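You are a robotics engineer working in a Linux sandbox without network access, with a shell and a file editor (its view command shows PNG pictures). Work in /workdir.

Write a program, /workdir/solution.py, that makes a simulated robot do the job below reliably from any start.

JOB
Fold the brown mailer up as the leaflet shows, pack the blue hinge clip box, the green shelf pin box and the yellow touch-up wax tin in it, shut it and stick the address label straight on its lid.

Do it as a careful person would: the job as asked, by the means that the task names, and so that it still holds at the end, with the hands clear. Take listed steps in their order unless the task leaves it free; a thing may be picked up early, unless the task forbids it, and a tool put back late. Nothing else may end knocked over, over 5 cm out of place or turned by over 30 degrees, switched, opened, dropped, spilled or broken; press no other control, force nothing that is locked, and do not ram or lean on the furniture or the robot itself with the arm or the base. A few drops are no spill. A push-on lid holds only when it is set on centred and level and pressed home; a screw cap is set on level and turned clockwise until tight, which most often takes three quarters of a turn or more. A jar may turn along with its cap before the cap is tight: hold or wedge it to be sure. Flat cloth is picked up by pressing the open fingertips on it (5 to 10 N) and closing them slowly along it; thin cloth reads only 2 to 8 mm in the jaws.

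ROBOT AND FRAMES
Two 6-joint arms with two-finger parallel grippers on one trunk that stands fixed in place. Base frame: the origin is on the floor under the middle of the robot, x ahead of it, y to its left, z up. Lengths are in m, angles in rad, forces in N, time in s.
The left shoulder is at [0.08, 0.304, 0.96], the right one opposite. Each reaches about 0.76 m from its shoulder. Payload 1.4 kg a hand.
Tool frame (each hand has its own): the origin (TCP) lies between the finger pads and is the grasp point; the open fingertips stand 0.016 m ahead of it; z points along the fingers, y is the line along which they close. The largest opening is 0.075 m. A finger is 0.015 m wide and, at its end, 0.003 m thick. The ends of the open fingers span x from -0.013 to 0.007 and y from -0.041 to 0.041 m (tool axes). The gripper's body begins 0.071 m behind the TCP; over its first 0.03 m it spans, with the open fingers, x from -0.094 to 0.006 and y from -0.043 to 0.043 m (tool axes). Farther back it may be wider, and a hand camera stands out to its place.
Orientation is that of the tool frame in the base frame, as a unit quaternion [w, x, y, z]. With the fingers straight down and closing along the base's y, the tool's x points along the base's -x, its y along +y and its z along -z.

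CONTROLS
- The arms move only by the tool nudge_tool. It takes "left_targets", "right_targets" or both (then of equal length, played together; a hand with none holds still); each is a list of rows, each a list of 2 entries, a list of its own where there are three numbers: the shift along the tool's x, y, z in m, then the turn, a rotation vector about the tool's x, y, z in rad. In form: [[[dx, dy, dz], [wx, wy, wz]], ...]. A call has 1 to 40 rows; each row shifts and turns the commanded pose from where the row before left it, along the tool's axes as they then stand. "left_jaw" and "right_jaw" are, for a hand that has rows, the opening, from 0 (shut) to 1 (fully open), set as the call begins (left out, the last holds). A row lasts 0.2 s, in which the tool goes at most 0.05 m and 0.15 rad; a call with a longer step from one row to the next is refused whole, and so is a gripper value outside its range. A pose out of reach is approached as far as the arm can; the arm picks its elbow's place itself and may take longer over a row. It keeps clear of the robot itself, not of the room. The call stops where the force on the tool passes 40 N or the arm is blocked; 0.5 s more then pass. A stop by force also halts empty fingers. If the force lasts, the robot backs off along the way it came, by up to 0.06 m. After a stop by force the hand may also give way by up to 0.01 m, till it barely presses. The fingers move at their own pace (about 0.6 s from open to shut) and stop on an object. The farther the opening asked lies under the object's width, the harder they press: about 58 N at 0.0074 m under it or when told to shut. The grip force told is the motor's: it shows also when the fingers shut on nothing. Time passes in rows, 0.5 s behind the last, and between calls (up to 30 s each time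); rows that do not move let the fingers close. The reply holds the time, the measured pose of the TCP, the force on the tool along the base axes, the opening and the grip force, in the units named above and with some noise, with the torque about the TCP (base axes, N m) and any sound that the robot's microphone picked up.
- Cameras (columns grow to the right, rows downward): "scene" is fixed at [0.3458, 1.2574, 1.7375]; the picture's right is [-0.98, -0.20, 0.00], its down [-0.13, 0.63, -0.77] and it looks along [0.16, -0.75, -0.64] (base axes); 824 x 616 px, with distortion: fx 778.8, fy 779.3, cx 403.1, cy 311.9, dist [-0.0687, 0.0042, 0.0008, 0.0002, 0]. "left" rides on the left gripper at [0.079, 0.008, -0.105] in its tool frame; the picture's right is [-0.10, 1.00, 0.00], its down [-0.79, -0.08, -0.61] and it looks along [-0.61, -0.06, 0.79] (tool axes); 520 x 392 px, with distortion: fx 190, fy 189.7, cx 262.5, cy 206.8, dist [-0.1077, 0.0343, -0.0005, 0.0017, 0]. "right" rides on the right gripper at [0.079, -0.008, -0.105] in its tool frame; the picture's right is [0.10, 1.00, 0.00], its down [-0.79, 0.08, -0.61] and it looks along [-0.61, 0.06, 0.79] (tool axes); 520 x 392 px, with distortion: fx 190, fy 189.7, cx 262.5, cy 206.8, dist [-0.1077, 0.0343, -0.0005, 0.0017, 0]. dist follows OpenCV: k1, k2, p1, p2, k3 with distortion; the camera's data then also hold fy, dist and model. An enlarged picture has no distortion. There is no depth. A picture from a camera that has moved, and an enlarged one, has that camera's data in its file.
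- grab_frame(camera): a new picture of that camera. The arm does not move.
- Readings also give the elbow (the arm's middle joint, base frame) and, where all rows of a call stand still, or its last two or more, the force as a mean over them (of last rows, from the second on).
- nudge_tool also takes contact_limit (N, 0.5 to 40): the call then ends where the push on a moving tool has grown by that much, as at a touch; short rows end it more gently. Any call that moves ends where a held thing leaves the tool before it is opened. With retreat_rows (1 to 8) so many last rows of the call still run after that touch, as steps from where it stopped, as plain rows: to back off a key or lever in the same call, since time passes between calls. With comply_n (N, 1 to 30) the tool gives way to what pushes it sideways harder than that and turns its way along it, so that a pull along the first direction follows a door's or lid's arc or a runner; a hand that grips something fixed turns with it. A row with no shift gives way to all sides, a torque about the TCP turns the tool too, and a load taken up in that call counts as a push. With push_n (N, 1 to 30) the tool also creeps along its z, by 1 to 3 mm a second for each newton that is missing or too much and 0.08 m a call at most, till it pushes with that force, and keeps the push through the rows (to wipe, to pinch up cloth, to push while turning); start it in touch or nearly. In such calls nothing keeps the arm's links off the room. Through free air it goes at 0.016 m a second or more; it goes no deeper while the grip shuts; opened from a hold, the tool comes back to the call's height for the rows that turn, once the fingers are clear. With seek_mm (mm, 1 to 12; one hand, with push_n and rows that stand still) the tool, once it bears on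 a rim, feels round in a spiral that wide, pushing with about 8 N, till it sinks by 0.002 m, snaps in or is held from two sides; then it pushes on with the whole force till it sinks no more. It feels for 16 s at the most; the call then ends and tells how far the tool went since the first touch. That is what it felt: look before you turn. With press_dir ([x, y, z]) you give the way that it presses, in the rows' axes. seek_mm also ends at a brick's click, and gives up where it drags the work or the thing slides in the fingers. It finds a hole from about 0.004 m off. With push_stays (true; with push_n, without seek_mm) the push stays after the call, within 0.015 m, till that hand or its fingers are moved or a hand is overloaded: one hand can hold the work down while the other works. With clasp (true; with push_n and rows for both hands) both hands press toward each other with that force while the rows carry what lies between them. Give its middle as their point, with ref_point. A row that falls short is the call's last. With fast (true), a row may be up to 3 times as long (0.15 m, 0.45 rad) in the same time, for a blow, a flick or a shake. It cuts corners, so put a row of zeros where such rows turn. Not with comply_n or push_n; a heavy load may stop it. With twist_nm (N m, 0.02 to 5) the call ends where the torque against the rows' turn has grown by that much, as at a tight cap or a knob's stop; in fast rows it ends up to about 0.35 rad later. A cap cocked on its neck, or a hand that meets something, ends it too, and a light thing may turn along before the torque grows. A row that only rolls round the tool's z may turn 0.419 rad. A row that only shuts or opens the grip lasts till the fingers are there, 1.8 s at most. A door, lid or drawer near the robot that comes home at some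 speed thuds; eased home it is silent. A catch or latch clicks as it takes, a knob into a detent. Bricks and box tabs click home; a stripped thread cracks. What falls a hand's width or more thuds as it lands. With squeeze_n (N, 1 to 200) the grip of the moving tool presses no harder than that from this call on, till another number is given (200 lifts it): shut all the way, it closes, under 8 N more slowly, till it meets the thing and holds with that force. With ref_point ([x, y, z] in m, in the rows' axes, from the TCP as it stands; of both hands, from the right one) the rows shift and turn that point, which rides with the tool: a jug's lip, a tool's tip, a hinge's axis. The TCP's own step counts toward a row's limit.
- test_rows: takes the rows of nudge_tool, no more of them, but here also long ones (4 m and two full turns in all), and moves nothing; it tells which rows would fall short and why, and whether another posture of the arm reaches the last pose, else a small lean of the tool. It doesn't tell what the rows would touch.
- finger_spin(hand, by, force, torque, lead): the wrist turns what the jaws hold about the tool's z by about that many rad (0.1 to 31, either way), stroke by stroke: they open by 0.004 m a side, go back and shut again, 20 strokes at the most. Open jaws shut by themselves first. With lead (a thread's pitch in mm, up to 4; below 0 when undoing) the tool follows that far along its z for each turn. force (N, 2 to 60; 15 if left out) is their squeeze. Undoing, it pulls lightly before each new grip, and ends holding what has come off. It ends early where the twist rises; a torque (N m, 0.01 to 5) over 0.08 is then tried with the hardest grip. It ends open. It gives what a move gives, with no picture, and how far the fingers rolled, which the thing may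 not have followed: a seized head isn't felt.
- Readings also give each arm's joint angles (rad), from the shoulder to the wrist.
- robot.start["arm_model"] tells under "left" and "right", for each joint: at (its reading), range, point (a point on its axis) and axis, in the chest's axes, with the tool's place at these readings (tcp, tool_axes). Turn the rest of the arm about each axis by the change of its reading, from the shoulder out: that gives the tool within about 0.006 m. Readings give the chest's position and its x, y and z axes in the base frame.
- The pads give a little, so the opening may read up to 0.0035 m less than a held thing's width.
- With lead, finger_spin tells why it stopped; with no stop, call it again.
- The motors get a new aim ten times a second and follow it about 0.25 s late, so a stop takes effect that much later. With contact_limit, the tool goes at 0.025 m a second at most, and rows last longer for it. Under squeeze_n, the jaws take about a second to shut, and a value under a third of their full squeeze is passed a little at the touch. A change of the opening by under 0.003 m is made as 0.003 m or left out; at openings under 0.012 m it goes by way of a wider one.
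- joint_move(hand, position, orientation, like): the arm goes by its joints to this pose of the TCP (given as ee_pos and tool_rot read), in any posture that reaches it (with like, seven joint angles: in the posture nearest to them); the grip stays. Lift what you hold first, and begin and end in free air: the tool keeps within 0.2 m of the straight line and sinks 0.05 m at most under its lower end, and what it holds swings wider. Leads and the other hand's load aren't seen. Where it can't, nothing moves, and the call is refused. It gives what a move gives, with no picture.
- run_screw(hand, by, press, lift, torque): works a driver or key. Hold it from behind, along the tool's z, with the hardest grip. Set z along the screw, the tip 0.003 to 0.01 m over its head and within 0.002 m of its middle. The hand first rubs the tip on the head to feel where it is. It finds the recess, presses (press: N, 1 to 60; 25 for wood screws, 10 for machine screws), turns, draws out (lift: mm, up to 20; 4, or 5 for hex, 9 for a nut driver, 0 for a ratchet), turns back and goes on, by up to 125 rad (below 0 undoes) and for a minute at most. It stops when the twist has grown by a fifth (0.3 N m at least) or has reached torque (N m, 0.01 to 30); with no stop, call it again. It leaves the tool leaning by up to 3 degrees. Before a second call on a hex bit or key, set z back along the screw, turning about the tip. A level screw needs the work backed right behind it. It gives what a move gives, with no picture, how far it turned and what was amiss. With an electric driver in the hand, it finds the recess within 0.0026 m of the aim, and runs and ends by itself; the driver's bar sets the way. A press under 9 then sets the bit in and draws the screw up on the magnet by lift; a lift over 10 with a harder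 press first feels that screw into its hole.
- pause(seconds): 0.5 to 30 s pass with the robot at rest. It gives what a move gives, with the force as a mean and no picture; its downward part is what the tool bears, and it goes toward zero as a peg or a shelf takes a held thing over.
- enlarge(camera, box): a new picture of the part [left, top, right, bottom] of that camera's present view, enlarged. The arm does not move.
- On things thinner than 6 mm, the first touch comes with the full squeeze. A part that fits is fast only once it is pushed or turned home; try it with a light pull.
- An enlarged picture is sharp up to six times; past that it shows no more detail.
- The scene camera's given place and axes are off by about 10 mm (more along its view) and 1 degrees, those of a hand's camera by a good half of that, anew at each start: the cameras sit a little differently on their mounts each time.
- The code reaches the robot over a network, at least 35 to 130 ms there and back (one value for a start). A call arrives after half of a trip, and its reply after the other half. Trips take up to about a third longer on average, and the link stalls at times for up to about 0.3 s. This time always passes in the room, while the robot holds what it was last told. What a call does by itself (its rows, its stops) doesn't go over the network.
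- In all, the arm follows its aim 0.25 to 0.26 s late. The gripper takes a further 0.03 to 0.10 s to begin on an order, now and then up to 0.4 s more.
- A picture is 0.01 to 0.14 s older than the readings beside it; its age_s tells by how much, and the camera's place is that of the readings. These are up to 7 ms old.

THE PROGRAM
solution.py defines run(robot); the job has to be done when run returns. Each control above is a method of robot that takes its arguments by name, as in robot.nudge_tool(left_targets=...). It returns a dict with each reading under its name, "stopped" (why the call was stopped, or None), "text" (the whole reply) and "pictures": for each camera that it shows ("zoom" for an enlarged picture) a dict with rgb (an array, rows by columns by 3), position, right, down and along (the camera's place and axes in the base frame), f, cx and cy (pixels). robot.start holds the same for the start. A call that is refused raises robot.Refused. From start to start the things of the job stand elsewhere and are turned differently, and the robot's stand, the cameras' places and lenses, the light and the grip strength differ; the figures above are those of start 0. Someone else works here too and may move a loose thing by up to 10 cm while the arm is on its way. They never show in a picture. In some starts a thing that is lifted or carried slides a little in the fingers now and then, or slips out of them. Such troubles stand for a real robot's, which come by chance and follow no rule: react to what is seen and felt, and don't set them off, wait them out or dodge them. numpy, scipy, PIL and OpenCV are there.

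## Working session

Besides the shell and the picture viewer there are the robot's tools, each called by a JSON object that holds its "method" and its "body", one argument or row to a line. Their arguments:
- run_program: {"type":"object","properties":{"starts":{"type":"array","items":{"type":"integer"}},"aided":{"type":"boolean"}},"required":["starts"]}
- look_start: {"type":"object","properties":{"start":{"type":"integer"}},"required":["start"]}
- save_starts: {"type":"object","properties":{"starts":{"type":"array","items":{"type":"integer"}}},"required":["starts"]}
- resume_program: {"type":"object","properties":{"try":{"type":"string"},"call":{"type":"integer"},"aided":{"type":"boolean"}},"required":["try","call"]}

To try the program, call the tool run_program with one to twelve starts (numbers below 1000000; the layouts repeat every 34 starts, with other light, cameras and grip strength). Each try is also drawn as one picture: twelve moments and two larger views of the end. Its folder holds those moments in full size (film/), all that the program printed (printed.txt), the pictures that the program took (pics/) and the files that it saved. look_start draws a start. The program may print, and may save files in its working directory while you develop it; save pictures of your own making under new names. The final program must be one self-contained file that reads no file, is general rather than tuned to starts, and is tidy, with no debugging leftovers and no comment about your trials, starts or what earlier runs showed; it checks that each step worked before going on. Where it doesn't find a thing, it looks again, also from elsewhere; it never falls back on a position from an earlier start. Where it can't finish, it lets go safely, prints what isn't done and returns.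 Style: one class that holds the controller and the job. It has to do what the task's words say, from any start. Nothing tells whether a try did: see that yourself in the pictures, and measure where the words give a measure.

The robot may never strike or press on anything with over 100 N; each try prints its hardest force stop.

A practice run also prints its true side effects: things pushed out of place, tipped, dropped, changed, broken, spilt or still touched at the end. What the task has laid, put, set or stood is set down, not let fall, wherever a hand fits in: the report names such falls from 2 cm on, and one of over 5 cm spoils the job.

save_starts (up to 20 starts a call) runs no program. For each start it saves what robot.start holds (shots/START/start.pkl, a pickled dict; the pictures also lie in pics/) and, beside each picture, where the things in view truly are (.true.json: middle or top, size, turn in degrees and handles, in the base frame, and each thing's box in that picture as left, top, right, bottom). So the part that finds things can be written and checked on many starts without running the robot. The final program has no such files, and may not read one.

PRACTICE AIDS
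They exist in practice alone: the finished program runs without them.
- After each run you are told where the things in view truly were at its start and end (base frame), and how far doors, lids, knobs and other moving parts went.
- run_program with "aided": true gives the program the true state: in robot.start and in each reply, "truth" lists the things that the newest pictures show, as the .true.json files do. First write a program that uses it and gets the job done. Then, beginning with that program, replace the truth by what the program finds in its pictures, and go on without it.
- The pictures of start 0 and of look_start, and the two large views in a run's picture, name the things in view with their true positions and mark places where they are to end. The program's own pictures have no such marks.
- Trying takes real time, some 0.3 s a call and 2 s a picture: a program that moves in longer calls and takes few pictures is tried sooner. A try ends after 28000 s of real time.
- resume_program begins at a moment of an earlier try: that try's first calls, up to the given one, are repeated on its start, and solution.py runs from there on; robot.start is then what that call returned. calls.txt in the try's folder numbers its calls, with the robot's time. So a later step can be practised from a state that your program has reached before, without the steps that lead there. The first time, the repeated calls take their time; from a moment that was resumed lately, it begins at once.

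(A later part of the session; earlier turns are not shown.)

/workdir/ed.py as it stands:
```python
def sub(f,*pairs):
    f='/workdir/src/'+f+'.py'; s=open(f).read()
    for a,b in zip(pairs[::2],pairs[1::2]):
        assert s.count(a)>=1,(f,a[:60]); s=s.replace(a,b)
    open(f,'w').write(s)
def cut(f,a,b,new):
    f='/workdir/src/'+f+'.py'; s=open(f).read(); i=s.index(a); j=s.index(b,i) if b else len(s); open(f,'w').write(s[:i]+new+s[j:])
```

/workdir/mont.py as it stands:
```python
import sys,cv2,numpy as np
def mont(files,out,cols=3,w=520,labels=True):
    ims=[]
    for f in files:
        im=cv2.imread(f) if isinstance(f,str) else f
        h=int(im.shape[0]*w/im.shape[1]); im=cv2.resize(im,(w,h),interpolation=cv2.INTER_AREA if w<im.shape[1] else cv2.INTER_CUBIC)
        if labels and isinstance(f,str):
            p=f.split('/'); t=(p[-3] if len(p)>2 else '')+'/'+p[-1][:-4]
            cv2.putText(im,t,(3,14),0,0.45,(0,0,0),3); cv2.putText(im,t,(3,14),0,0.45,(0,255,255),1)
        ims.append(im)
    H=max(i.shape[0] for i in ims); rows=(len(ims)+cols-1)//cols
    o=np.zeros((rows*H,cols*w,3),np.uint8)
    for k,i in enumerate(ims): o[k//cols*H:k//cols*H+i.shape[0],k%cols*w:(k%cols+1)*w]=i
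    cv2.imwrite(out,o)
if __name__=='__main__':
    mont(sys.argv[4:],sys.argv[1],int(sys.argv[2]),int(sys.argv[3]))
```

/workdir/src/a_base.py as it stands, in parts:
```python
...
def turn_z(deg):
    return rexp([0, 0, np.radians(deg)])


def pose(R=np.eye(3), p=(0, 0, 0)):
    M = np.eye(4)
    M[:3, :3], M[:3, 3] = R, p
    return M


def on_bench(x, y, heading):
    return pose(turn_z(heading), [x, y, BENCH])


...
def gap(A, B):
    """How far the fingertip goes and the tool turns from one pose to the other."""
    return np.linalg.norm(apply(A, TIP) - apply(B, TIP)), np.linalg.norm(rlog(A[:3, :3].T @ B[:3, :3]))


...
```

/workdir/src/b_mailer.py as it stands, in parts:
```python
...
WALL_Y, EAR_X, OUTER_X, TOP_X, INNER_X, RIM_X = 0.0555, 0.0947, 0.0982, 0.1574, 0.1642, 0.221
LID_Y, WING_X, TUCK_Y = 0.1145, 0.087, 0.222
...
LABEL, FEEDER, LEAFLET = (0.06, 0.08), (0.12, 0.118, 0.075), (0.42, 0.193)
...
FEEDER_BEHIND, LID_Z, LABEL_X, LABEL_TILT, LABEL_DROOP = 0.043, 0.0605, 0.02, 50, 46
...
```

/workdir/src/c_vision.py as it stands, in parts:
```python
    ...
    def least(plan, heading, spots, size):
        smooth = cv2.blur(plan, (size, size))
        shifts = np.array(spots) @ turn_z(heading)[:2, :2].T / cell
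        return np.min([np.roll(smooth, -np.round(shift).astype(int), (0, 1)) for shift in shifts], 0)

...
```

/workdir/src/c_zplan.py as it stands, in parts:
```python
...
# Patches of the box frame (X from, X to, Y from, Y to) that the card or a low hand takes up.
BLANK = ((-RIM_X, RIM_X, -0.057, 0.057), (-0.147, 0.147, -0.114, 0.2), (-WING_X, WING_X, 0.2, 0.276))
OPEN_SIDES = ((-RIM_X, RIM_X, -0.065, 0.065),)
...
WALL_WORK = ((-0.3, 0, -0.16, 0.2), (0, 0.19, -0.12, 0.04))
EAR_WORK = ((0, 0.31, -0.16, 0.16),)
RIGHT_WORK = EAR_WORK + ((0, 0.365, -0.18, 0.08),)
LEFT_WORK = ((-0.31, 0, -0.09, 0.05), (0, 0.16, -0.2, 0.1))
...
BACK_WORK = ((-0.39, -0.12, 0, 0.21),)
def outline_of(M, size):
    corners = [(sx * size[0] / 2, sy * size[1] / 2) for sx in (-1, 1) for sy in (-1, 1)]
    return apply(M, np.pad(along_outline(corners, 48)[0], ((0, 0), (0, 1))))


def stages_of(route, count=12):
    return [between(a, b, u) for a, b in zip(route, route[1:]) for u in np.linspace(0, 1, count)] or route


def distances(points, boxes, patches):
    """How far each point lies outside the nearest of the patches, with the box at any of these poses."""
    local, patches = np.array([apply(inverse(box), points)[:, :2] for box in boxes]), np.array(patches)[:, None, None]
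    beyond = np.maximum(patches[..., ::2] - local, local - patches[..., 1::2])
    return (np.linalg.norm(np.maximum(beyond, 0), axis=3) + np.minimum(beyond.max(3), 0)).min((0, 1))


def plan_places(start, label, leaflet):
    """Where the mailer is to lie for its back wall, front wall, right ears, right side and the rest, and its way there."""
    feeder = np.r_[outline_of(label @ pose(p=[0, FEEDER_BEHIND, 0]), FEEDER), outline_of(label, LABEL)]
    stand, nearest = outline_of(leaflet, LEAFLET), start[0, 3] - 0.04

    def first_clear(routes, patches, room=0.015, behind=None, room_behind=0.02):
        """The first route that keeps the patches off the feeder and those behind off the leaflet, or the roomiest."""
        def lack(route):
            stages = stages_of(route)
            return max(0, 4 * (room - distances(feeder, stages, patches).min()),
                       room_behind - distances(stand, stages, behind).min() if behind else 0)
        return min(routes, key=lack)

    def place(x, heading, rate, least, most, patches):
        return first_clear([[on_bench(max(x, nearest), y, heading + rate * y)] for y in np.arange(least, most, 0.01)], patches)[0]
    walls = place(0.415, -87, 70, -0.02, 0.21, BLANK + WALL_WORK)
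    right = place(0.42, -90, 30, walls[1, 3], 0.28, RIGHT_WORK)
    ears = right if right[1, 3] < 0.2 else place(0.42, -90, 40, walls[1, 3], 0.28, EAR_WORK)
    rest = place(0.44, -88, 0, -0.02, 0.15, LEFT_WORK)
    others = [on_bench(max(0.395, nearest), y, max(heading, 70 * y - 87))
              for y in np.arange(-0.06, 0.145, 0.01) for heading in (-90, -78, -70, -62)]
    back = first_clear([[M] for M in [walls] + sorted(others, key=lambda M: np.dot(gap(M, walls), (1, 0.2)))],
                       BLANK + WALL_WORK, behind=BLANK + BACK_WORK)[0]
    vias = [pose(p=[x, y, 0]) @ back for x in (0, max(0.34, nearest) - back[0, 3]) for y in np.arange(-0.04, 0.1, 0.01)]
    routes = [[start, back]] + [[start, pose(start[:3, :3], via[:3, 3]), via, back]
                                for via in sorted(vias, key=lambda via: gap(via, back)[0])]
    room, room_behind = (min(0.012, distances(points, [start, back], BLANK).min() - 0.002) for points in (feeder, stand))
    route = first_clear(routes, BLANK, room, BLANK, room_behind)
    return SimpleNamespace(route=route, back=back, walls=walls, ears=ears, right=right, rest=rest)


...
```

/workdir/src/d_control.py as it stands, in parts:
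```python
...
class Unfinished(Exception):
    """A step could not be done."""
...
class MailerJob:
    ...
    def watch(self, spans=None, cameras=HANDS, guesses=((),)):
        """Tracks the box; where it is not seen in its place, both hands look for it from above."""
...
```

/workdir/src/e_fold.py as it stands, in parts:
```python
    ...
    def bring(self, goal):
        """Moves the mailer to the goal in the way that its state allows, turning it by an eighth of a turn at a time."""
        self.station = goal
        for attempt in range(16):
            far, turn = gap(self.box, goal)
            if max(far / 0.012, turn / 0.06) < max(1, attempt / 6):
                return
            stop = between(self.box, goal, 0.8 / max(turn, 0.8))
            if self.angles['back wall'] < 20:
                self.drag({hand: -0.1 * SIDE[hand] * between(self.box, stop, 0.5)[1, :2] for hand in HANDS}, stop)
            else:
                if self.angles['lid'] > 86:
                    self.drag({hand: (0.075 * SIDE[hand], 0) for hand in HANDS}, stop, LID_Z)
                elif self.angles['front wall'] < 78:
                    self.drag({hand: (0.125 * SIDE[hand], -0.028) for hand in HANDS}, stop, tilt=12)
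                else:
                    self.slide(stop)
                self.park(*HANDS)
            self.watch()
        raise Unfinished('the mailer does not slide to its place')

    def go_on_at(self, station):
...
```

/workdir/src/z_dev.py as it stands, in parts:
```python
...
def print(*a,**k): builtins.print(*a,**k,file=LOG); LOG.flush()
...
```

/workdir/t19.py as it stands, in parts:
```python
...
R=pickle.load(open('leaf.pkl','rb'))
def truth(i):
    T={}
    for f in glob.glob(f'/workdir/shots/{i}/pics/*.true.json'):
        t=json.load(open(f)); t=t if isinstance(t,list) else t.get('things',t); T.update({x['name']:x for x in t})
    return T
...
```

```bash
cd /workdir; cat t19.py; ls runs/082_start9 | grep png | tail -8
```

```text
import pickle,json,glob,time
for f in ('a_base','b_mailer','c_vision','c_zplan'): exec(open(f'src/{f}.py').read())
R=pickle.load(open('leaf.pkl','rb'))
def truth(i):
    T={}
    for f in glob.glob(f'/workdir/shots/{i}/pics/*.true.json'):
        t=json.load(open(f)); t=t if isinstance(t,list) else t.get('things',t); T.update({x['name']:x for x in t})
    return T
S=lambda M:'(%.0f %.0f %.0f)'%(M[0,3]*1e3,M[1,3]*1e3,heading_of(M))
if __name__=='__main__':
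  for s in range(34):
    T=truth(s); b=T['brown mailer']; l=T['address label']; L=on_bench(*R[s]); B=on_bench(*b['centre'][:2],b['yaw']); lab=pose(turn_z(l['yaw']),l['centre'])
    t=time.time(); p=plan_places(B,lab,L); t=time.time()-t
    feeder = np.r_[outline_of(lab @ pose(p=[0, FEEDER_BEHIND, 0]), FEEDER), outline_of(lab, LABEL)]; st=outline_of(L,LEAFLET)
    d=lambda pts,r,pa: '%.0f'%(distances(pts,stages_of(r),pa).min()*1e3)
    print(s,f'{t:.1f}s',S(B),len(p.route),S(p.route[1]) if len(p.route)>2 else '','back',S(p.back) if p.back is not p.walls else '=','walls',S(p.walls),'route',d(feeder,p.route,BLANK),d(st,p.route,BLANK),'back',d(feeder,[p.back],BLANK+WALL_WORK),d(st,[p.back],BLANK+BACK_WORK),'ears',d(st,[p.walls],((-.36,-.12,0,.13),)))
p550_right.png
p560_left.png
p562_left.png
p563_right.png
p572_left.png
p574_left.png
p575_right.png
p584_left.png
```

```bash
cd /workdir && python3 mont.py /tmp/m.png 2 780 runs/082_start9/p584_left.png runs/082_start9/p575_right.png; python3 t19.py 2>&1 | cut -c1-150; grep -h "lw=\|lbe=\|lfe=\|bw=\|fw=" runs/082_start9/log.txt | cut -c1-150 | tail -22
```

```text
0 0.2s (454 119 -80) 2  back = walls (415 130 -78) route 6 61 back 24 96 ears 246
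1 0.2s (353 119 -93) 2  back = walls (415 30 -85) route 22 55 back 22 55 ears 177
2 0.2s (440 25 -105) 4 (400 50 -105) back (400 70 -70) walls (415 90 -81) route -22 -17 back 9 -17 ears 86
3 0.2s (424 2 -120) 4 (395 30 -120) back (395 30 -85) walls (415 30 -85) route 18 26 back 26 26 ears 147
4 0.1s (456 28 -124) 2  back = walls (416 -20 -88) route 63 70 back 63 88 ears 234
5 0.2s (487 -29 -89) 2  back = walls (447 -20 -88) route 64 45 back 77 74 ears 205
6 0.2s (449 90 -118) 2  back = walls (415 50 -84) route 18 35 back 18 65 ears 214
7 0.2s (380 152 -106) 4 (340 100 -106) back (395 100 -70) walls (415 100 -80) route 19 3 back 19 3 ears 144
8 0.2s (434 33 -84) 2  back = walls (415 -10 -88) route 18 91 back 18 145 ears 228
9 0.2s (447 55 44) 4 (415 140 44) back = walls (415 140 -77) route 18 76 back 19 84 ears 255
10 0.2s (470 67 32) 4 (430 60 32) back = walls (430 70 -82) route 7 -3 back 18 21 ears 101
11 0.2s (442 117 -107) 2  back = walls (415 80 -81) route 25 83 back 25 83 ears 205
12 0.2s (423 19 -101) 2  back (395 -10 -88) walls (415 0 -87) route 13 8 back 13 14 ears 117
13 0.2s (468 19 -135) 4 (428 10 -135) back = walls (428 10 -86) route 4 31 back 24 39 ears 184
14 0.2s (446 123 -95) 2  back = walls (415 60 -83) route 16 95 back 16 145 ears 289
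15 0.2s (391 137 -76) 2  back = walls (415 50 -84) route 22 -2 back 22 41 ears 121
16 0.1s (331 23 -93) 4 (395 40 -93) back (395 30 -85) walls (415 40 -84) route 15 14 back 15 24 ears 101
17 0.2s (371 103 -131) 4 (395 40 -131) back (395 40 -78) walls (415 50 -84) route 8 -12 back 8 -5 ears 39
18 0.2s (453 106 -80) 2  back = walls (415 70 -82) route 19 93 back 19 135 ears 283
19 0.2s (402 119 -117) 2  back = walls (415 90 -81) route 12 29 back 23 34 ears 182
20 0.2s (338 79 -58) 4 (340 30 -58) back (395 30 -78) walls (415 40 -84) route 15 8 back 15 15 ears 57
21 0.1s (324 -24 -124) 2  back (395 -30 -70) walls (415 -20 -88) route 11 1 back 11 -1 ears 7
22 0.2s (444 111 -75) 2  back = walls (415 100 -80) route 20 48 back 20 81 ears 242
23 0.2s (416 94 -120) 2  back = walls (415 60 -83) route 15 18 back 15 25 ears 178
24 0.2s (443 5 -82) 2  back = walls (415 -20 -88) route 59 66 back 59 77 ears 162
25 0.2s (411 0 -70) 4 (395 0 -70) back (395 0 -87) walls (415 0 -87) route 14 25 back 33 28 ears 149
26 0.2s (457 189 -105) 2  back = walls (417 0 -87) route 26 67 back 26 145 ears 230
27 0.2s (376 -8 -115) 4 (395 -50 -115) back (395 -60 -70) walls (415 -20 -88) route 13 6 back 13 15 ears 10
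28 0.2s (401 -54 -101) 2  back = walls (415 -20 -88) route 43 32 back 65 33 ears 180
29 0.1s (465 16 -99) 2  back = walls (425 -20 -88) route 44 50 back 44 62 ears 196
30 0.2s (384 5 -91) 2  back = walls (415 -20 -88) route 20 80 back 20 80 ears 195
31 0.1s (483 141 -88) 2  back = walls (443 80 -81) route 25 37 back 25 86 ears 243
32 0.2s (418 -9 -96) 2  back = walls (415 -20 -88) route 46 48 back 46 48 ears 184
33 0.2s (408 162 -57) 2  back = walls (415 140 -77) route 18 45 back 18 56 ears 207
271 track 0.65 n270 fw:87 lfe:-6 | fw=88 lfe=-5 rfe=-14 dbox[-8 -5 1]
281 deep l tip[-78 48 26] err[1 -1 -0] F[1 2 -0] f19 bw=80 lbe=122 lw=-33 dbox[-8 -5 1]
282 shut 0.0112 l tip[-76 50 27] err[3 -3 1] F[1 1 -0] f18 bw=91 lbe=158 dbox[-8 -5 1]
285 track 0.66 n246 lbe:82 bw:85 | bw=87 lbe=83 dbox[-10 -3 2]
290 deep l tip[-78 -49 28] err[1 -0 2] F[3 -0 -3] f18 fw=79 lfe=130 dbox[-10 -3 2]
291 shut 0.0135 l tip[-79 -55 28] err[1 -2 2] F[1 0 0] f18 fw=84 lfe=161 dbox[-10 -3 2]
294 track 0.66 n220 lfe:83 fw:80 | lfe=82 dbox[-10 -1 2]
306 slid l tip[-49 -60 36] err[-4 -1 -0] F[0 -0 3] f4 fw=87 dbox[-8 -12 1] tilt2
312 track 0.63 n600  | bw=85 dbox[-8 -6 1]
319 deep r tip[77 48 27] err[-3 -1 1] F[0 0 1] f20 bw=81 rbe=123 dbox[-9 -5 2]
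320 shut 0.0047 r tip[77 55 28] err[-2 2 2] F[-1 -1 0] f20 bw=92 rbe=172 dbox[-9 -6 2]
323 track 0.63 n246 rbe:85 bw:85 | bw=87 rbe=87 dbox[-7 -2 1]
328 deep r tip[78 -50 27] err[-1 1 1] F[1 -1 0] f20 fw=77 rfe=135 dbox[-7 -2 1]
329 shut 0.0158 r tip[78 -53 27] err[-2 3 1] F[0 -1 1] f21 fw=80 rfe=157 dbox[-7 -2 1]
344 slid l tip[-47 -59 33] err[-2 -1 -3] F[0 -0 2] f5 bw=84 fw=89 dbox[-7 -13 2] tilt1
381 dwelt 0.0025 r tip[107 -21 102] err[8 -1 3] F[-2 -1 3] f23 fw=87 rbe=89 rfe=89 riw=-5 row=86 rwt=0 dbox[-8 -5 2]
390 rolled r tip[69 23 45] err[-6 -3 9] F[-2 0 -2] f23 fw=84 rbe=99 rfe=102 riw=49 rwt=73 dbox[-11 -2 2]
401 recog 0.69 n245 row:89 rwt:80 riw:100 | bw=88 fw=88 dbox[-9 -4 2]
413 slid l tip[-51 -62 34] err[-6 -4 -2] F[0 -0 5] f4 fw=89 dbox[-13 -10 2]
433 dwelt 0.0025 l tip[-106 -23 103] err[-7 -3 4] F[3 0 -1] f19 lfe=89 liw=10 lwt=5 dbox[-9 -5 1]
438 recog 0.60 n213 low:45 lwt:7 liw:13 | lfe=85 liw=14 low=44 dbox[-6 -3 2]
440 over l tip[-116 3 62] err[2 -4 3] F[4 3 -4] f19 lbe=89 lfe=89 liw=16 low=86 lwt=7 dbox[-6 -3 2]
```

View /tmp/m.png

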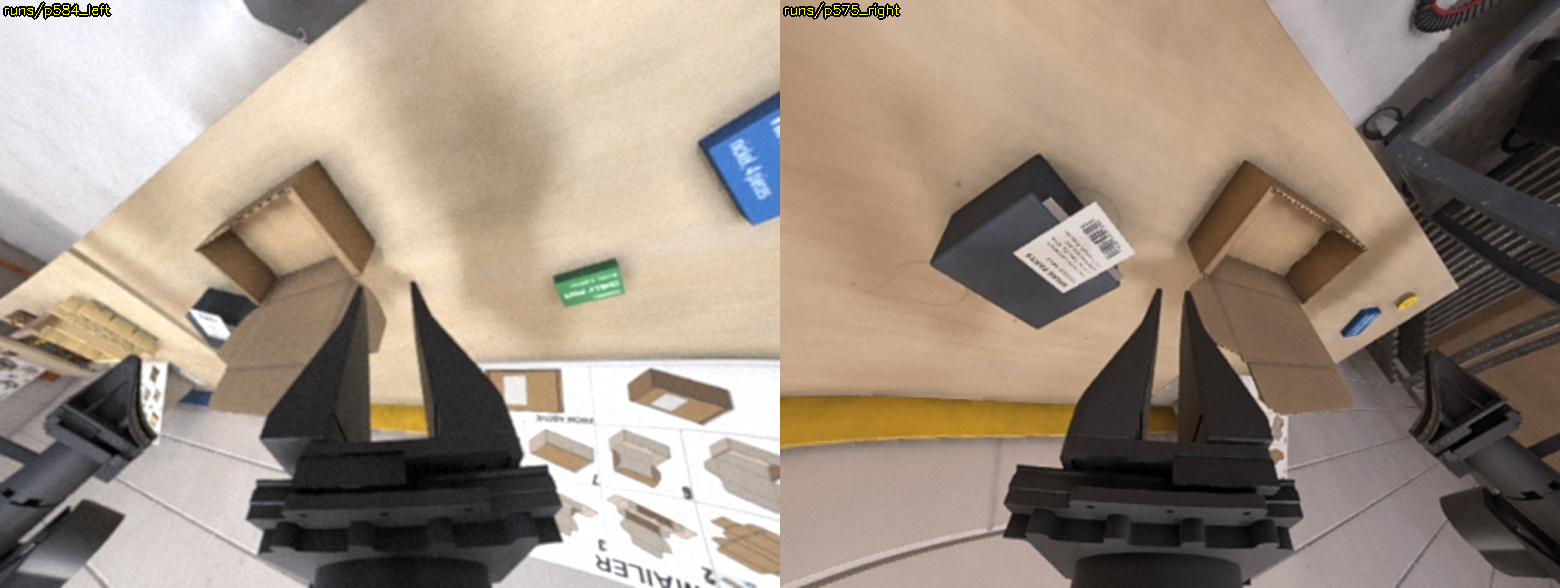

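```bash
cd /workdir && cat > t22.py <<'E'
from t19 import *
import sys
for s in range(34):
    T=truth(s); b=T['brown mailer']; print(s,'blank x %.0f'%(b['centre'][0]*1e3),'items',sorted(round(t['centre'][0]*1e3) for n,t in T.items() if n.split()[0] in('blue','green','yellow')),'leaf',np.round(np.array(R[s])*[1e3,1e3,1]).astype(int),end=' | ' if s%2==0 else '\n')
s=2
T=truth(s); b=T['brown mailer']; l=T['address label']; L=on_bench(*R[s]); lab=pose(turn_z(l['yaw']),l['centre'])
print(T.get('label feeder'))
feeder = np.r_[outline_of(lab @ pose(p=[0, FEEDER_BEHIND, 0]), FEEDER), outline_of(lab, LABEL)]; st=outline_of(L,LEAFLET)
for y in (0.05,0.07,0.09,0.11):
    print(y,*[f"{h}: "+','.join('%.0f'%(distances(p,[on_bench(0.395,y,h)],pa).min()*1e3) for p,pa in ((feeder,BLANK),(feeder,WALL_WORK),(st,BLANK),(st,BACK_WORK))) for h in (-100,-90,-84,-78,-70)],sep='   ')
E
python3 t22.py; sed -n 1,60p dry2.py
```

```text
0 blank x 454 items [438, 557, 669] leaf [886 479 -98] | 1 blank x 353 items [340, 417, 479] leaf [793 383 -80]
2 blank x 440 items [312, 376, 381] leaf [695 366 -77] | 3 blank x 424 items [318, 464, 624] leaf [789 362 -94]
4 blank x 456 items [387, 557, 681] leaf [871 275 -90] | 5 blank x 487 items [533, 560, 678] leaf [871 312 -86]
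6 blank x 449 items [447, 460, 649] leaf [831 334 -86] | 7 blank x 380 items [434, 466, 556] leaf [779 382 -96]
8 blank x 434 items [500, 577, 675] leaf [855 423 -88] | 9 blank x 447 items [353, 391, 508] leaf [874 416 -93]
10 blank x 470 items [416, 539, 579] leaf [735 458 -90] | 11 blank x 442 items [464, 606, 616] leaf [ 858  462 -101]
12 blank x 423 items [307, 485, 593] leaf [771 300 -96] | 13 blank x 468 items [374, 530, 536] leaf [821 292 -86]
14 blank x 446 items [427, 539, 693] leaf [895 381 -82] | 15 blank x 391 items [293, 562, 588] leaf [770 456 -99]
16 blank x 331 items [360, 502, 547] leaf [755 364 -98] | 17 blank x 371 items [251, 292, 494] leaf [ 705  369 -102]
18 blank x 453 items [531, 641, 679] leaf [891 364 -84] | 19 blank x 402 items [386, 397, 554] leaf [791 425 -86]
20 blank x 338 items [237, 392, 532] leaf [701 419 -96] | 21 blank x 324 items [302, 341, 470] leaf [655 358 -94]
22 blank x 444 items [458, 518, 574] leaf [856 364 -88] | 23 blank x 416 items [404, 494, 636] leaf [824 362 -96]
24 blank x 443 items [383, 466, 595] leaf [814 318 -72] | 25 blank x 411 items [379, 503, 616] leaf [ 823  306 -102]
26 blank x 457 items [485, 574, 631] leaf [844 450 -74] | 27 blank x 376 items [255, 297, 409] leaf [643 344 -81]
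28 blank x 401 items [355, 520, 547] leaf [823 254 -92] | 29 blank x 465 items [428, 533, 651] leaf [ 876  304 -100]
30 blank x 384 items [424, 523, 622] leaf [830 329 -83] | 31 blank x 483 items [429, 543, 662] leaf [905 375 -94]
32 blank x 418 items [487, 505, 572] leaf [821 314 -90] | 33 blank x 408 items [371, 425, 525] leaf [796 475 -82]
{'name': 'label feeder', 'centre': [0.512, -0.208, 0.777], 'size': [0.12, 0.118, 0.075], 'yaw': -59.0, 'tilt': 0, 'foot_top_z': [0.74, 0.815], 'box': [30, 195, 126, 264]}
0.05   -100: 5,52,26,-56   -90: 3,38,3,-20   -84: -1,32,-13,11   -78: -3,29,-10,50   -70: -4,27,-6,74
0.07   -100: 25,69,21,-62   -90: 20,55,-17,-23   -84: 15,49,-20,9   -78: 11,46,-15,46   -70: 11,44,-13,69
0.09   -100: 45,86,7,-63   -90: 37,72,-21,-25   -84: 31,66,-22,4   -78: 28,63,-19,41   -70: 29,61,-19,64
0.11   -100: 64,103,-13,-65   -90: 54,89,-28,-31   -84: 48,84,-27,-2   -78: 45,80,-23,37   -70: 48,79,-26,60
exec(open('/workdir/dry.py').read())
import inspect,json
def forearm(m,q):
    F,J,P=forward(m,q); ax=J[3:,2]; d=P[3]-P[2]; L=np.linalg.norm(d); u=rexp(ax*np.arctan2(0.06,0.245))@(d/L); n=np.cross(u,ax)
    a=P[3]-0.245*u; o=[]
    for s in np.arange(-0.02,0.23,0.008):
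        for t in np.linspace(-0.026,0.026,6):
            for e in (-0.026,0.026): o+=[a+s*u+t*n+e*ax,a+s*u+e*n+t*ax]
    return np.array(o)
def body(m,q,jaw):
    M=forward(m,q)[0]; c=cloud(M,jaw); o={'fin':np.vstack([c[k] for k in('tipP','tipM','finP','finM')])[::3]}
    o.update({k:c[k][::2] for k in('palm','motor','cam')}); o['wri']=wrist(m,q); o['fore']=forearm(m,q); return o
VERBOSE=False; LEAF=[None]; SHADOW=[]
def leaf_dist(L,P):
    p=apply(inverse(L),P); d=np.c_[np.abs(p[:,0])-0.21,(0.51*p[:,2]-p[:,1]-0.0965)*0.891,p[:,2]-0.265]
    return np.where((d<0).all(1),d.max(1),np.linalg.norm(np.maximum(d,0),axis=1)).min()
class Whole(Dry):
    panels=True
    def __init__(s,*a,**k):
        s.W={}; s.feeder=None; s.leaf=LEAF[0]; super().__init__(*a,**k)
    def watch(s,*a,**k): pass
    def lab(s,*a): pass
    lab2=ilog=lab
    def pinches(s,h): return s.arms[h].jaw==0 and s.arms[h].force[2]>-15
    def holds(s,i): return True
    def descend(s,h,aims): s.go({h:aims}); return np.zeros(3)
    def send(s,commands,jaws,options):
        s.n+=1; st=[f for f in inspect.stack(0) if f.function not in('send','go','follow')]; tag=st[0].function+(f'<{st[1].function}' if st[0].function in('pinch','let_go','leave','park','unpress','hold_down','overbend','descend') else '')
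        if VERBOSE: tag+=f':{st[0].lineno}'
        for h in jaws: s.arms[h].jaw=jaws[h]
        for h,c in commands[-1].items(): s.arms[h].sent=c
        n=max(len(r) for r in s.rec.values())
        def note(k,v,thr):
            if v<thr: s.W.setdefault(tag,{}); s.W[tag][k]=min(s.W[tag].get(k,9),v)
        for i in sorted({*range(0,n,2),n-1}):
            T,C={},{}
            for h in HANDS:
                a=s.arms[h]; m=a.model; aim,F,q,Mc=s.rec[h][i] if s.rec[h] else (a.aim,a.force,a.q,a.sent); qc=solve_joints(m,Mc,q)[0]
                T[h],C[h]=body(m,q,a.jaw),body(m,qc,a.jaw)
                if not s.rec[h]: continue
                e=gap(forward(m,q)[0],aim); note(f'{h[0]}IK',-max(e[0],e[1]*0.1),-0.002)
                mg=np.minimum(qc-m.limits[:,0],m.limits[:,1]-qc); note(f'{h[0]}lim{mg.argmin()}',mg.min()*0.057,0.002)
                Wc=forward(m,qc)[2]
                for k,p,r in(('w3',Wc[3],0.098),('w4',Wc[4],0.104),('cam',apply(Mc,[0.087,0,-0.118]),0.06),('palm',apply(Mc,[-0.09,0,-0.08]),0.1)):
                    note(f'{h[0]}BODY{k}',np.hypot(max(p[0]-0.12,0),max(p[2]-0.836,0))-r,0.008)
                fr=panel_frames(s.angles)
                for k,P in T[h].items():
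                    if k!='fin': note(f'{h[0]}{k}-bench',P[:,2].min()-BENCH,0.01)
                    SHADOW.append((tag,h,k,P[::5]))
                    if s.leaf is not None: note(f'{h[0]}{k}-leaf',leaf_dist(s.leaf,P),0.02)
                    if s.feeder is not None:
                        note(f'{h[0]}{k}-feeder',np.linalg.norm(np.maximum(np.abs(apply(inverse(s.feeder),P))-np.array(FEEDER)*[.5,.5,1],0),axis=1).min(),0.008)
                    if s.panels and k!='fin' and P[:,2].min()<BENCH+0.25:
                        B=apply(inverse(s.box),P)
                        for nme,hull in zip(NAMES,HULLS):
                            if abs(fr[nme][2,2])<0.9999 or fr[nme][2,3]>0.002: note(f'{h[0]}{k}-{SH(nme)}',panel_dist(B,fr[nme],hull),0.004)
            for S,lab,thr in((T,'',0.025),(C,'cmd:',0.018)):
                trees={k:cKDTree(P) for k,P in S['left'].items()}
                for k,t in trees.items():
                    for k2,P in S['right'].items(): note(f'{lab}L{k}/R{k2}',t.query(P,distance_upper_bound=0.03)[0].min(),thr)
```

```bash
cd /workdir && sed -n 60,120p dry2.py | cut -c1-260; for x in .395 .38 .365 .35; do echo "## $x"; python3 dry2.py back,$x,.08,-82 2>&1 | cut -c1-230; done
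```

```text
                    for k2,P in S['right'].items(): note(f'{lab}L{k}/R{k2}',t.query(P,distance_upper_bound=0.03)[0].min(),thr)
        s.rec={h:[] for h in HANDS}; return True
    def report(s,head=''):
        for tag,w in s.W.items(): print(f'  {head} {tag}:',' '.join(f'{k}={v*1e3:.0f}' for k,v in w.items()))
        s.W={}
    def home(s):
        for h in HANDS: s.put(h,s.lookout(h),0.5)
UPW={'back wall':88,'front wall':88}
EARS={**UPW,**{f'{h} {e} ear':88 for h in HANDS for e in('front','back')}}
def side(h): return {f'{h} outer wall':90,f'{h} wall top':88,f'{h} inner wall':92}
SIDES={**EARS,**side('left'),**side('right')}
FLAPS={**SIDES,'left wing':90,'right wing':90,'tuck flap':60}
SHUT={**FLAPS,'lid':91,'tuck flap':90}
def op(name,x,y,h,grip=(1,0,50)):
    D=Whole(x,y,h,dict(back={},front={'back wall':85},lears=UPW,rears=UPW,rside=EARS,lside={**EARS,**side('right')},pack=SIDES,wings=SIDES,tuck={**SIDES,'left wing':90,'right wing':90},lid=FLAPS,label=SHUT,drag={'back wall':85},turn=SHUT,slide=FLAPS,seat={**EA
    if name in('back','front'):
        w=name+' wall'; e=f'left {name} ear'; D.lift_ear(w); D.park('left'); D.hold_down('right',*WALL_HOLDS[w]); D.raise_wall(w,e); D.park('left'); D.angles[e]=8; D.raise_wall(w,e); D.park('left')
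        (D.push_back_wall if name=='back' else D.push_front_wall)(); D.park(*HANDS)
    if name in('lears','rears'):
        a='left' if name[0]=='l' else 'right'
        for end in('back','front'): D.hold_down(OTHER[a],*EAR_HOLD); D.squeeze_ear(a,end,0); D.park(a)
        D.park(*HANDS)
    if name in('lside','rside'):
        a='left' if name[0]=='l' else 'right'; D.hold_down(OTHER[a],0.015,-0.01,(60,29,0)); D.lift_side(a); D.raise_side(a,0.7); D.park(a); D.roll_side(a); D.angles.update(side(a)); D.park(a); D.park(*HANDS); D.seat_tabs(a); D.park(a)
    if name=='pack':
        for it in ITEMS:
            D.put('left',D.item_grip(on_bench(0.45,0.42,10),it.tilts[0],0.03),it.size[1]/OPENING); D.put_in(it,it.tilts[0]); D.look_in(); D.rise('left',0.14); D.overlook('left',0.45,0.42)
    if name=='wings':
        for a in HANDS: D.park(*HANDS); D.hold_side(OTHER[a]); D.fold_wing(a,5); D.park(a)
        D.park(*HANDS)
    if name=='tuck':
        D.hold_front('left'); D.go({'right':[D.spot('right',0.1,-0.03,0.24,45,35,50)]}); D.fold_tuck('right'); D.park('right'); D.park(*HANDS)
    if name=='lid':
        D.go({'left':[D.spot('left',0.25,-0.01,0.16,20,22,30)],'right':[D.spot('right',0.1,-0.03,0.24,45,35,50)]}); D.panels=False; D.close_lid('right',5); D.angles=SHUT; D.park(*HANDS)
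    if name=='drag': D.drag({hand: (0.125 * SIDE[hand], -0.025) for hand in HANDS}, on_bench(0.415,y+0.02,-87), tilt=20); D.park(*HANDS)
    if name=='turn': D.drag({hand: (0.075 * SIDE[hand], 0) for hand in HANDS}, on_bench(x,y,-65), LID_Z); D.park(*HANDS)
    if name=='slide': D.slide(on_bench(0.44,-0.02,-88)); D.park(*HANDS)
    if name=='seat': D.seat_tabs('right'); D.park('right')
    if name=='label':
        D.put('right',pose(turn_z(0),[0.42,-0.27,0.925])@tip_at([0,0,0],turn_z(-90-(50 if grip[0]<0 else 0))@label_attitude(*grip)),0); D.lay_label(grip); D.rub_label(); D.park(*HANDS)
    return D
if __name__=='__main__' and len(__import__('sys').argv)>1:
    import sys
    for spec in sys.argv[1:]:
        n,x,y,h,*g=spec.split(','); print(spec); op(n,float(x),float(y),float(h),*([tuple(map(int,g))] if g else [])).report()
## .395
back,.395,.08,-82
   hold_down<op: rBODYw3=8
   raise_wall: lcam-bench=9 lpalm-lw=-1
   push_back_wall: lpalm-lw=-1
   overbend<push_back_wall: lpalm-lw=-1
## .38
back,.38,.08,-82
   lift_rim: Lfin/Rpalm=22
   hold_down<op: rBODYw3=-1 rBODYw4=-7
   raise_wall: lcam-bench=9 lpalm-lw=-1
   push_back_wall: lpalm-lw=-1
   overbend<push_back_wall: lpalm-lw=-1
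   unpress<leave: rBODYw3=7 rBODYw4=-2
## .365
back,.365,.08,-82
   lift_rim: Lfin/Rpalm=22
   hold_down<op: rBODYw4=-21 rBODYw3=-9 rBODYpalm=4
   raise_wall: lcam-bench=9 lpalm-lw=-1
   push_back_wall: lpalm-lw=-1
   overbend<push_back_wall: lpalm-lw=-1
   unpress<leave: rBODYw3=-1 rBODYw4=-17
   leave<park: rBODYpalm=7
## .35
back,.35,.08,-82
   lift_rim: Lfin/Rpalm=21
   hold_down<op: rBODYw4=-36 rBODYw3=-16 rBODYpalm=-9
   raise_wall: lcam-bench=9 lpalm-lw=-1
   push_back_wall: lpalm-lw=-1
   overbend<push_back_wall: lpalm-lw=-1
   unpress<leave: rBODYw3=-8 rBODYw4=-31 rBODYpalm=-1
   leave<park: rBODYw4=3 rBODYpalm=-8
```

```bash
cd /workdir && cat > /tmp/e.py <<'E'
from ed import *
sub('c_zplan',
"BLANK = ((-RIM_X, RIM_X, -0.057, 0.057), (-0.147, 0.147, -0.114, 0.2), (-WING_X, WING_X, 0.2, 0.276))",
"BLANK = ((-RIM_X, RIM_X, -0.053, 0.053), (-0.147, 0.147, -0.114, 0.112), (-0.137, 0.137, 0.112, 0.2),\n         (-0.083, 0.083, 0.2, 0.26), (-0.07, 0.07, 0.26, 0.276))")
cut('c_zplan',"    stand, nearest = outline_of","    def place(x",
'''    stand, nearest = outline_of(leaflet, LEAFLET), min(start[0, 3] - 0.04, leaflet[0, 3] - 0.36)

    def first_clear(routes, *needs):
        """The first route that leaves each obstacle's points their room to the patches, or the one that lacks least."""
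        def lack(route):
            stages = stages_of(route)
            return sum(weight * max(0, room - distances(points, stages, patches).min())
                       for points, patches, room, weight in needs)
        return min(routes, key=lack)

''')
cut('c_zplan',"    def place(x","    return SimpleNamespace(route",
'''    def place(x, heading, rate, least, most, patches):
        row = [[on_bench(max(x, nearest), y, heading + rate * y)] for y in np.arange(least, most, 0.01)]
        return first_clear(row, (feeder, patches, 0.015, 1))[0]
    walls = place(0.415, -87, 70, -0.02, 0.21, BLANK + WALL_WORK)
    right = place(0.42, -90, 30, walls[1, 3], 0.28, RIGHT_WORK)
    ears = right if right[1, 3] < 0.2 else place(0.42, -90, 40, walls[1, 3], 0.28, EAR_WORK)
    rest = place(0.44, -88, 0, -0.02, 0.15, LEFT_WORK)
    others = [on_bench(max(0.395, nearest), y, max(heading, 70 * y - 87))
              for y in np.arange(-0.06, 0.145, 0.01) for heading in (-90, -78, -70, -62)]
    back = first_clear([[M] for M in [walls] + sorted(others, key=lambda M: np.dot(gap(M, walls), (1, 0.2)))],
                       (feeder, BLANK + WALL_WORK, 0.015, 4), (stand, BLANK, 0.01, 4), (stand, BACK_WORK, 0.02, 1))[0]
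    vias = [pose(p=[x, y, 0]) @ back for x in (0, max(0.34, nearest) - back[0, 3]) for y in np.arange(-0.04, 0.1, 0.01)]
    routes = [[start, back]] + [[start, pose(start[:3, :3], via[:3, 3]), via, back]
                                for via in sorted(vias, key=lambda via: gap(via, back)[0])]
    route = first_clear(routes, *((points, BLANK, min(0.012, distances(points, [start, back], BLANK).min() - 0.002), 1)
                                  for points in (feeder, stand)))
''')
cut('e_fold',"        self.station = goal\n        for attempt in range(16):","            stop = between",
'''        self.station, stuck = goal, 0
        for attempt in range(16):
            start, (far, turn) = self.box, gap(self.box, goal)
            if max(far / 0.012, turn / 0.06) < max(1, attempt / 6) + stuck:
                self.station = self.box if stuck else goal
                return
''')
sub('e_fold',"""            self.watch()
        raise Unfinished('the mailer does not slide""","""            self.watch()
            stuck += np.less(gap(self.box, start), (0.004, 0.02)).all()
        raise Unfinished('the mailer does not slide""")
E
python3 /tmp/e.py && python3 - <<'E'
import re
s=open('/workdir/t19.py').read()
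s=s.replace("d(st,[p.back],BLANK+BACK_WORK),'ears',d(st,[p.walls],((-.36,-.12,0,.13),))","d(st,[p.back],BLANK),d(st,[p.back],BACK_WORK)")
open('/workdir/t19.py','w').write(s)
E
python3 t19.py | cut -c1-150
```

```text
0 0.2s (454 119 -80) 2  back = walls (415 130 -78) route 6 69 back 24 97 168
1 0.2s (353 119 -93) 2  back = walls (415 30 -85) route 23 61 back 23 61 95
2 0.2s (440 25 -105) 4 (395 70 -105) back (395 80 -78) walls (415 90 -81) route -12 -6 back 21 -2 44
3 0.2s (424 2 -120) 4 (415 30 -120) back = walls (415 30 -85) route 18 27 back 24 27 68
4 0.2s (456 28 -124) 2  back = walls (416 -20 -88) route 63 79 back 63 88 154
5 0.2s (487 -29 -89) 2  back = walls (447 -20 -88) route 69 58 back 87 80 124
6 0.2s (449 90 -118) 2  back = walls (415 50 -84) route 18 44 back 18 65 134
7 0.2s (380 152 -106) 4 (340 100 -106) back (395 100 -70) walls (415 100 -80) route 19 3 back 19 3 120
8 0.2s (434 33 -84) 2  back = walls (415 -10 -88) route 21 102 back 21 158 148
9 0.2s (447 55 44) 4 (415 140 44) back = walls (415 140 -77) route 19 76 back 19 84 178
10 0.2s (470 67 32) 4 (375 70 32) back = walls (415 70 -82) route 19 22 back 19 47 36
11 0.2s (442 117 -107) 2  back = walls (415 80 -81) route 25 96 back 25 96 125
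12 0.2s (423 19 -101) 4 (383 -10 -101) back (395 -20 -62) walls (415 0 -87) route 10 10 back 15 10 137
13 0.2s (468 19 -135) 2  back = walls (428 0 -87) route 9 34 back 16 41 99
14 0.2s (446 123 -95) 2  back = walls (415 60 -83) route 16 98 back 16 145 209
15 0.2s (391 137 -76) 2  back = walls (415 50 -84) route 24 -1 back 24 71 41
16 0.2s (331 23 -93) 2  back = walls (415 40 -84) route 16 17 back 23 17 24
17 0.2s (371 103 -131) 4 (340 50 -131) back (395 40 -78) walls (415 50 -84) route 9 -3 back 9 -1 -1
18 0.2s (453 106 -80) 2  back = walls (415 70 -82) route 20 93 back 20 135 203
19 0.2s (402 119 -117) 4 (415 100 -117) back = walls (415 80 -81) route 16 30 back 16 37 102
20 0.2s (338 79 -58) 4 (340 40 -58) back (395 40 -70) walls (415 40 -84) route 29 8 back 29 11 34
21 0.2s (324 -24 -124) 2  back (395 -30 -78) walls (415 -20 -88) route 13 12 back 14 12 -23
22 0.2s (444 111 -75) 2  back = walls (415 100 -80) route 22 48 back 22 81 163
23 0.2s (416 94 -120) 2  back = walls (415 60 -83) route 15 24 back 15 25 100
24 0.2s (443 5 -82) 2  back = walls (415 -20 -88) route 60 68 back 60 102 77
25 0.2s (411 0 -70) 4 (371 -20 -70) back = walls (415 -20 -88) route 12 25 back 16 52 66
26 0.2s (457 189 -105) 2  back = walls (417 -10 -88) route 24 78 back 24 193 145
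27 0.2s (376 -8 -115) 4 (395 -50 -115) back (395 -50 -70) walls (415 -20 -88) route 19 10 back 23 10 27
28 0.2s (401 -54 -101) 2  back = walls (415 -20 -88) route 45 33 back 65 33 101
29 0.2s (465 16 -99) 2  back = walls (425 -20 -88) route 46 57 back 46 74 116
30 0.2s (384 5 -91) 2  back = walls (415 -20 -88) route 20 89 back 20 89 112
31 0.2s (483 141 -88) 2  back = walls (443 70 -82) route 15 37 back 15 87 163
32 0.2s (418 -9 -96) 2  back = walls (415 -20 -88) route 48 60 back 48 60 104
33 0.2s (408 162 -57) 2  back = walls (415 140 -77) route 19 50 back 19 56 127
```

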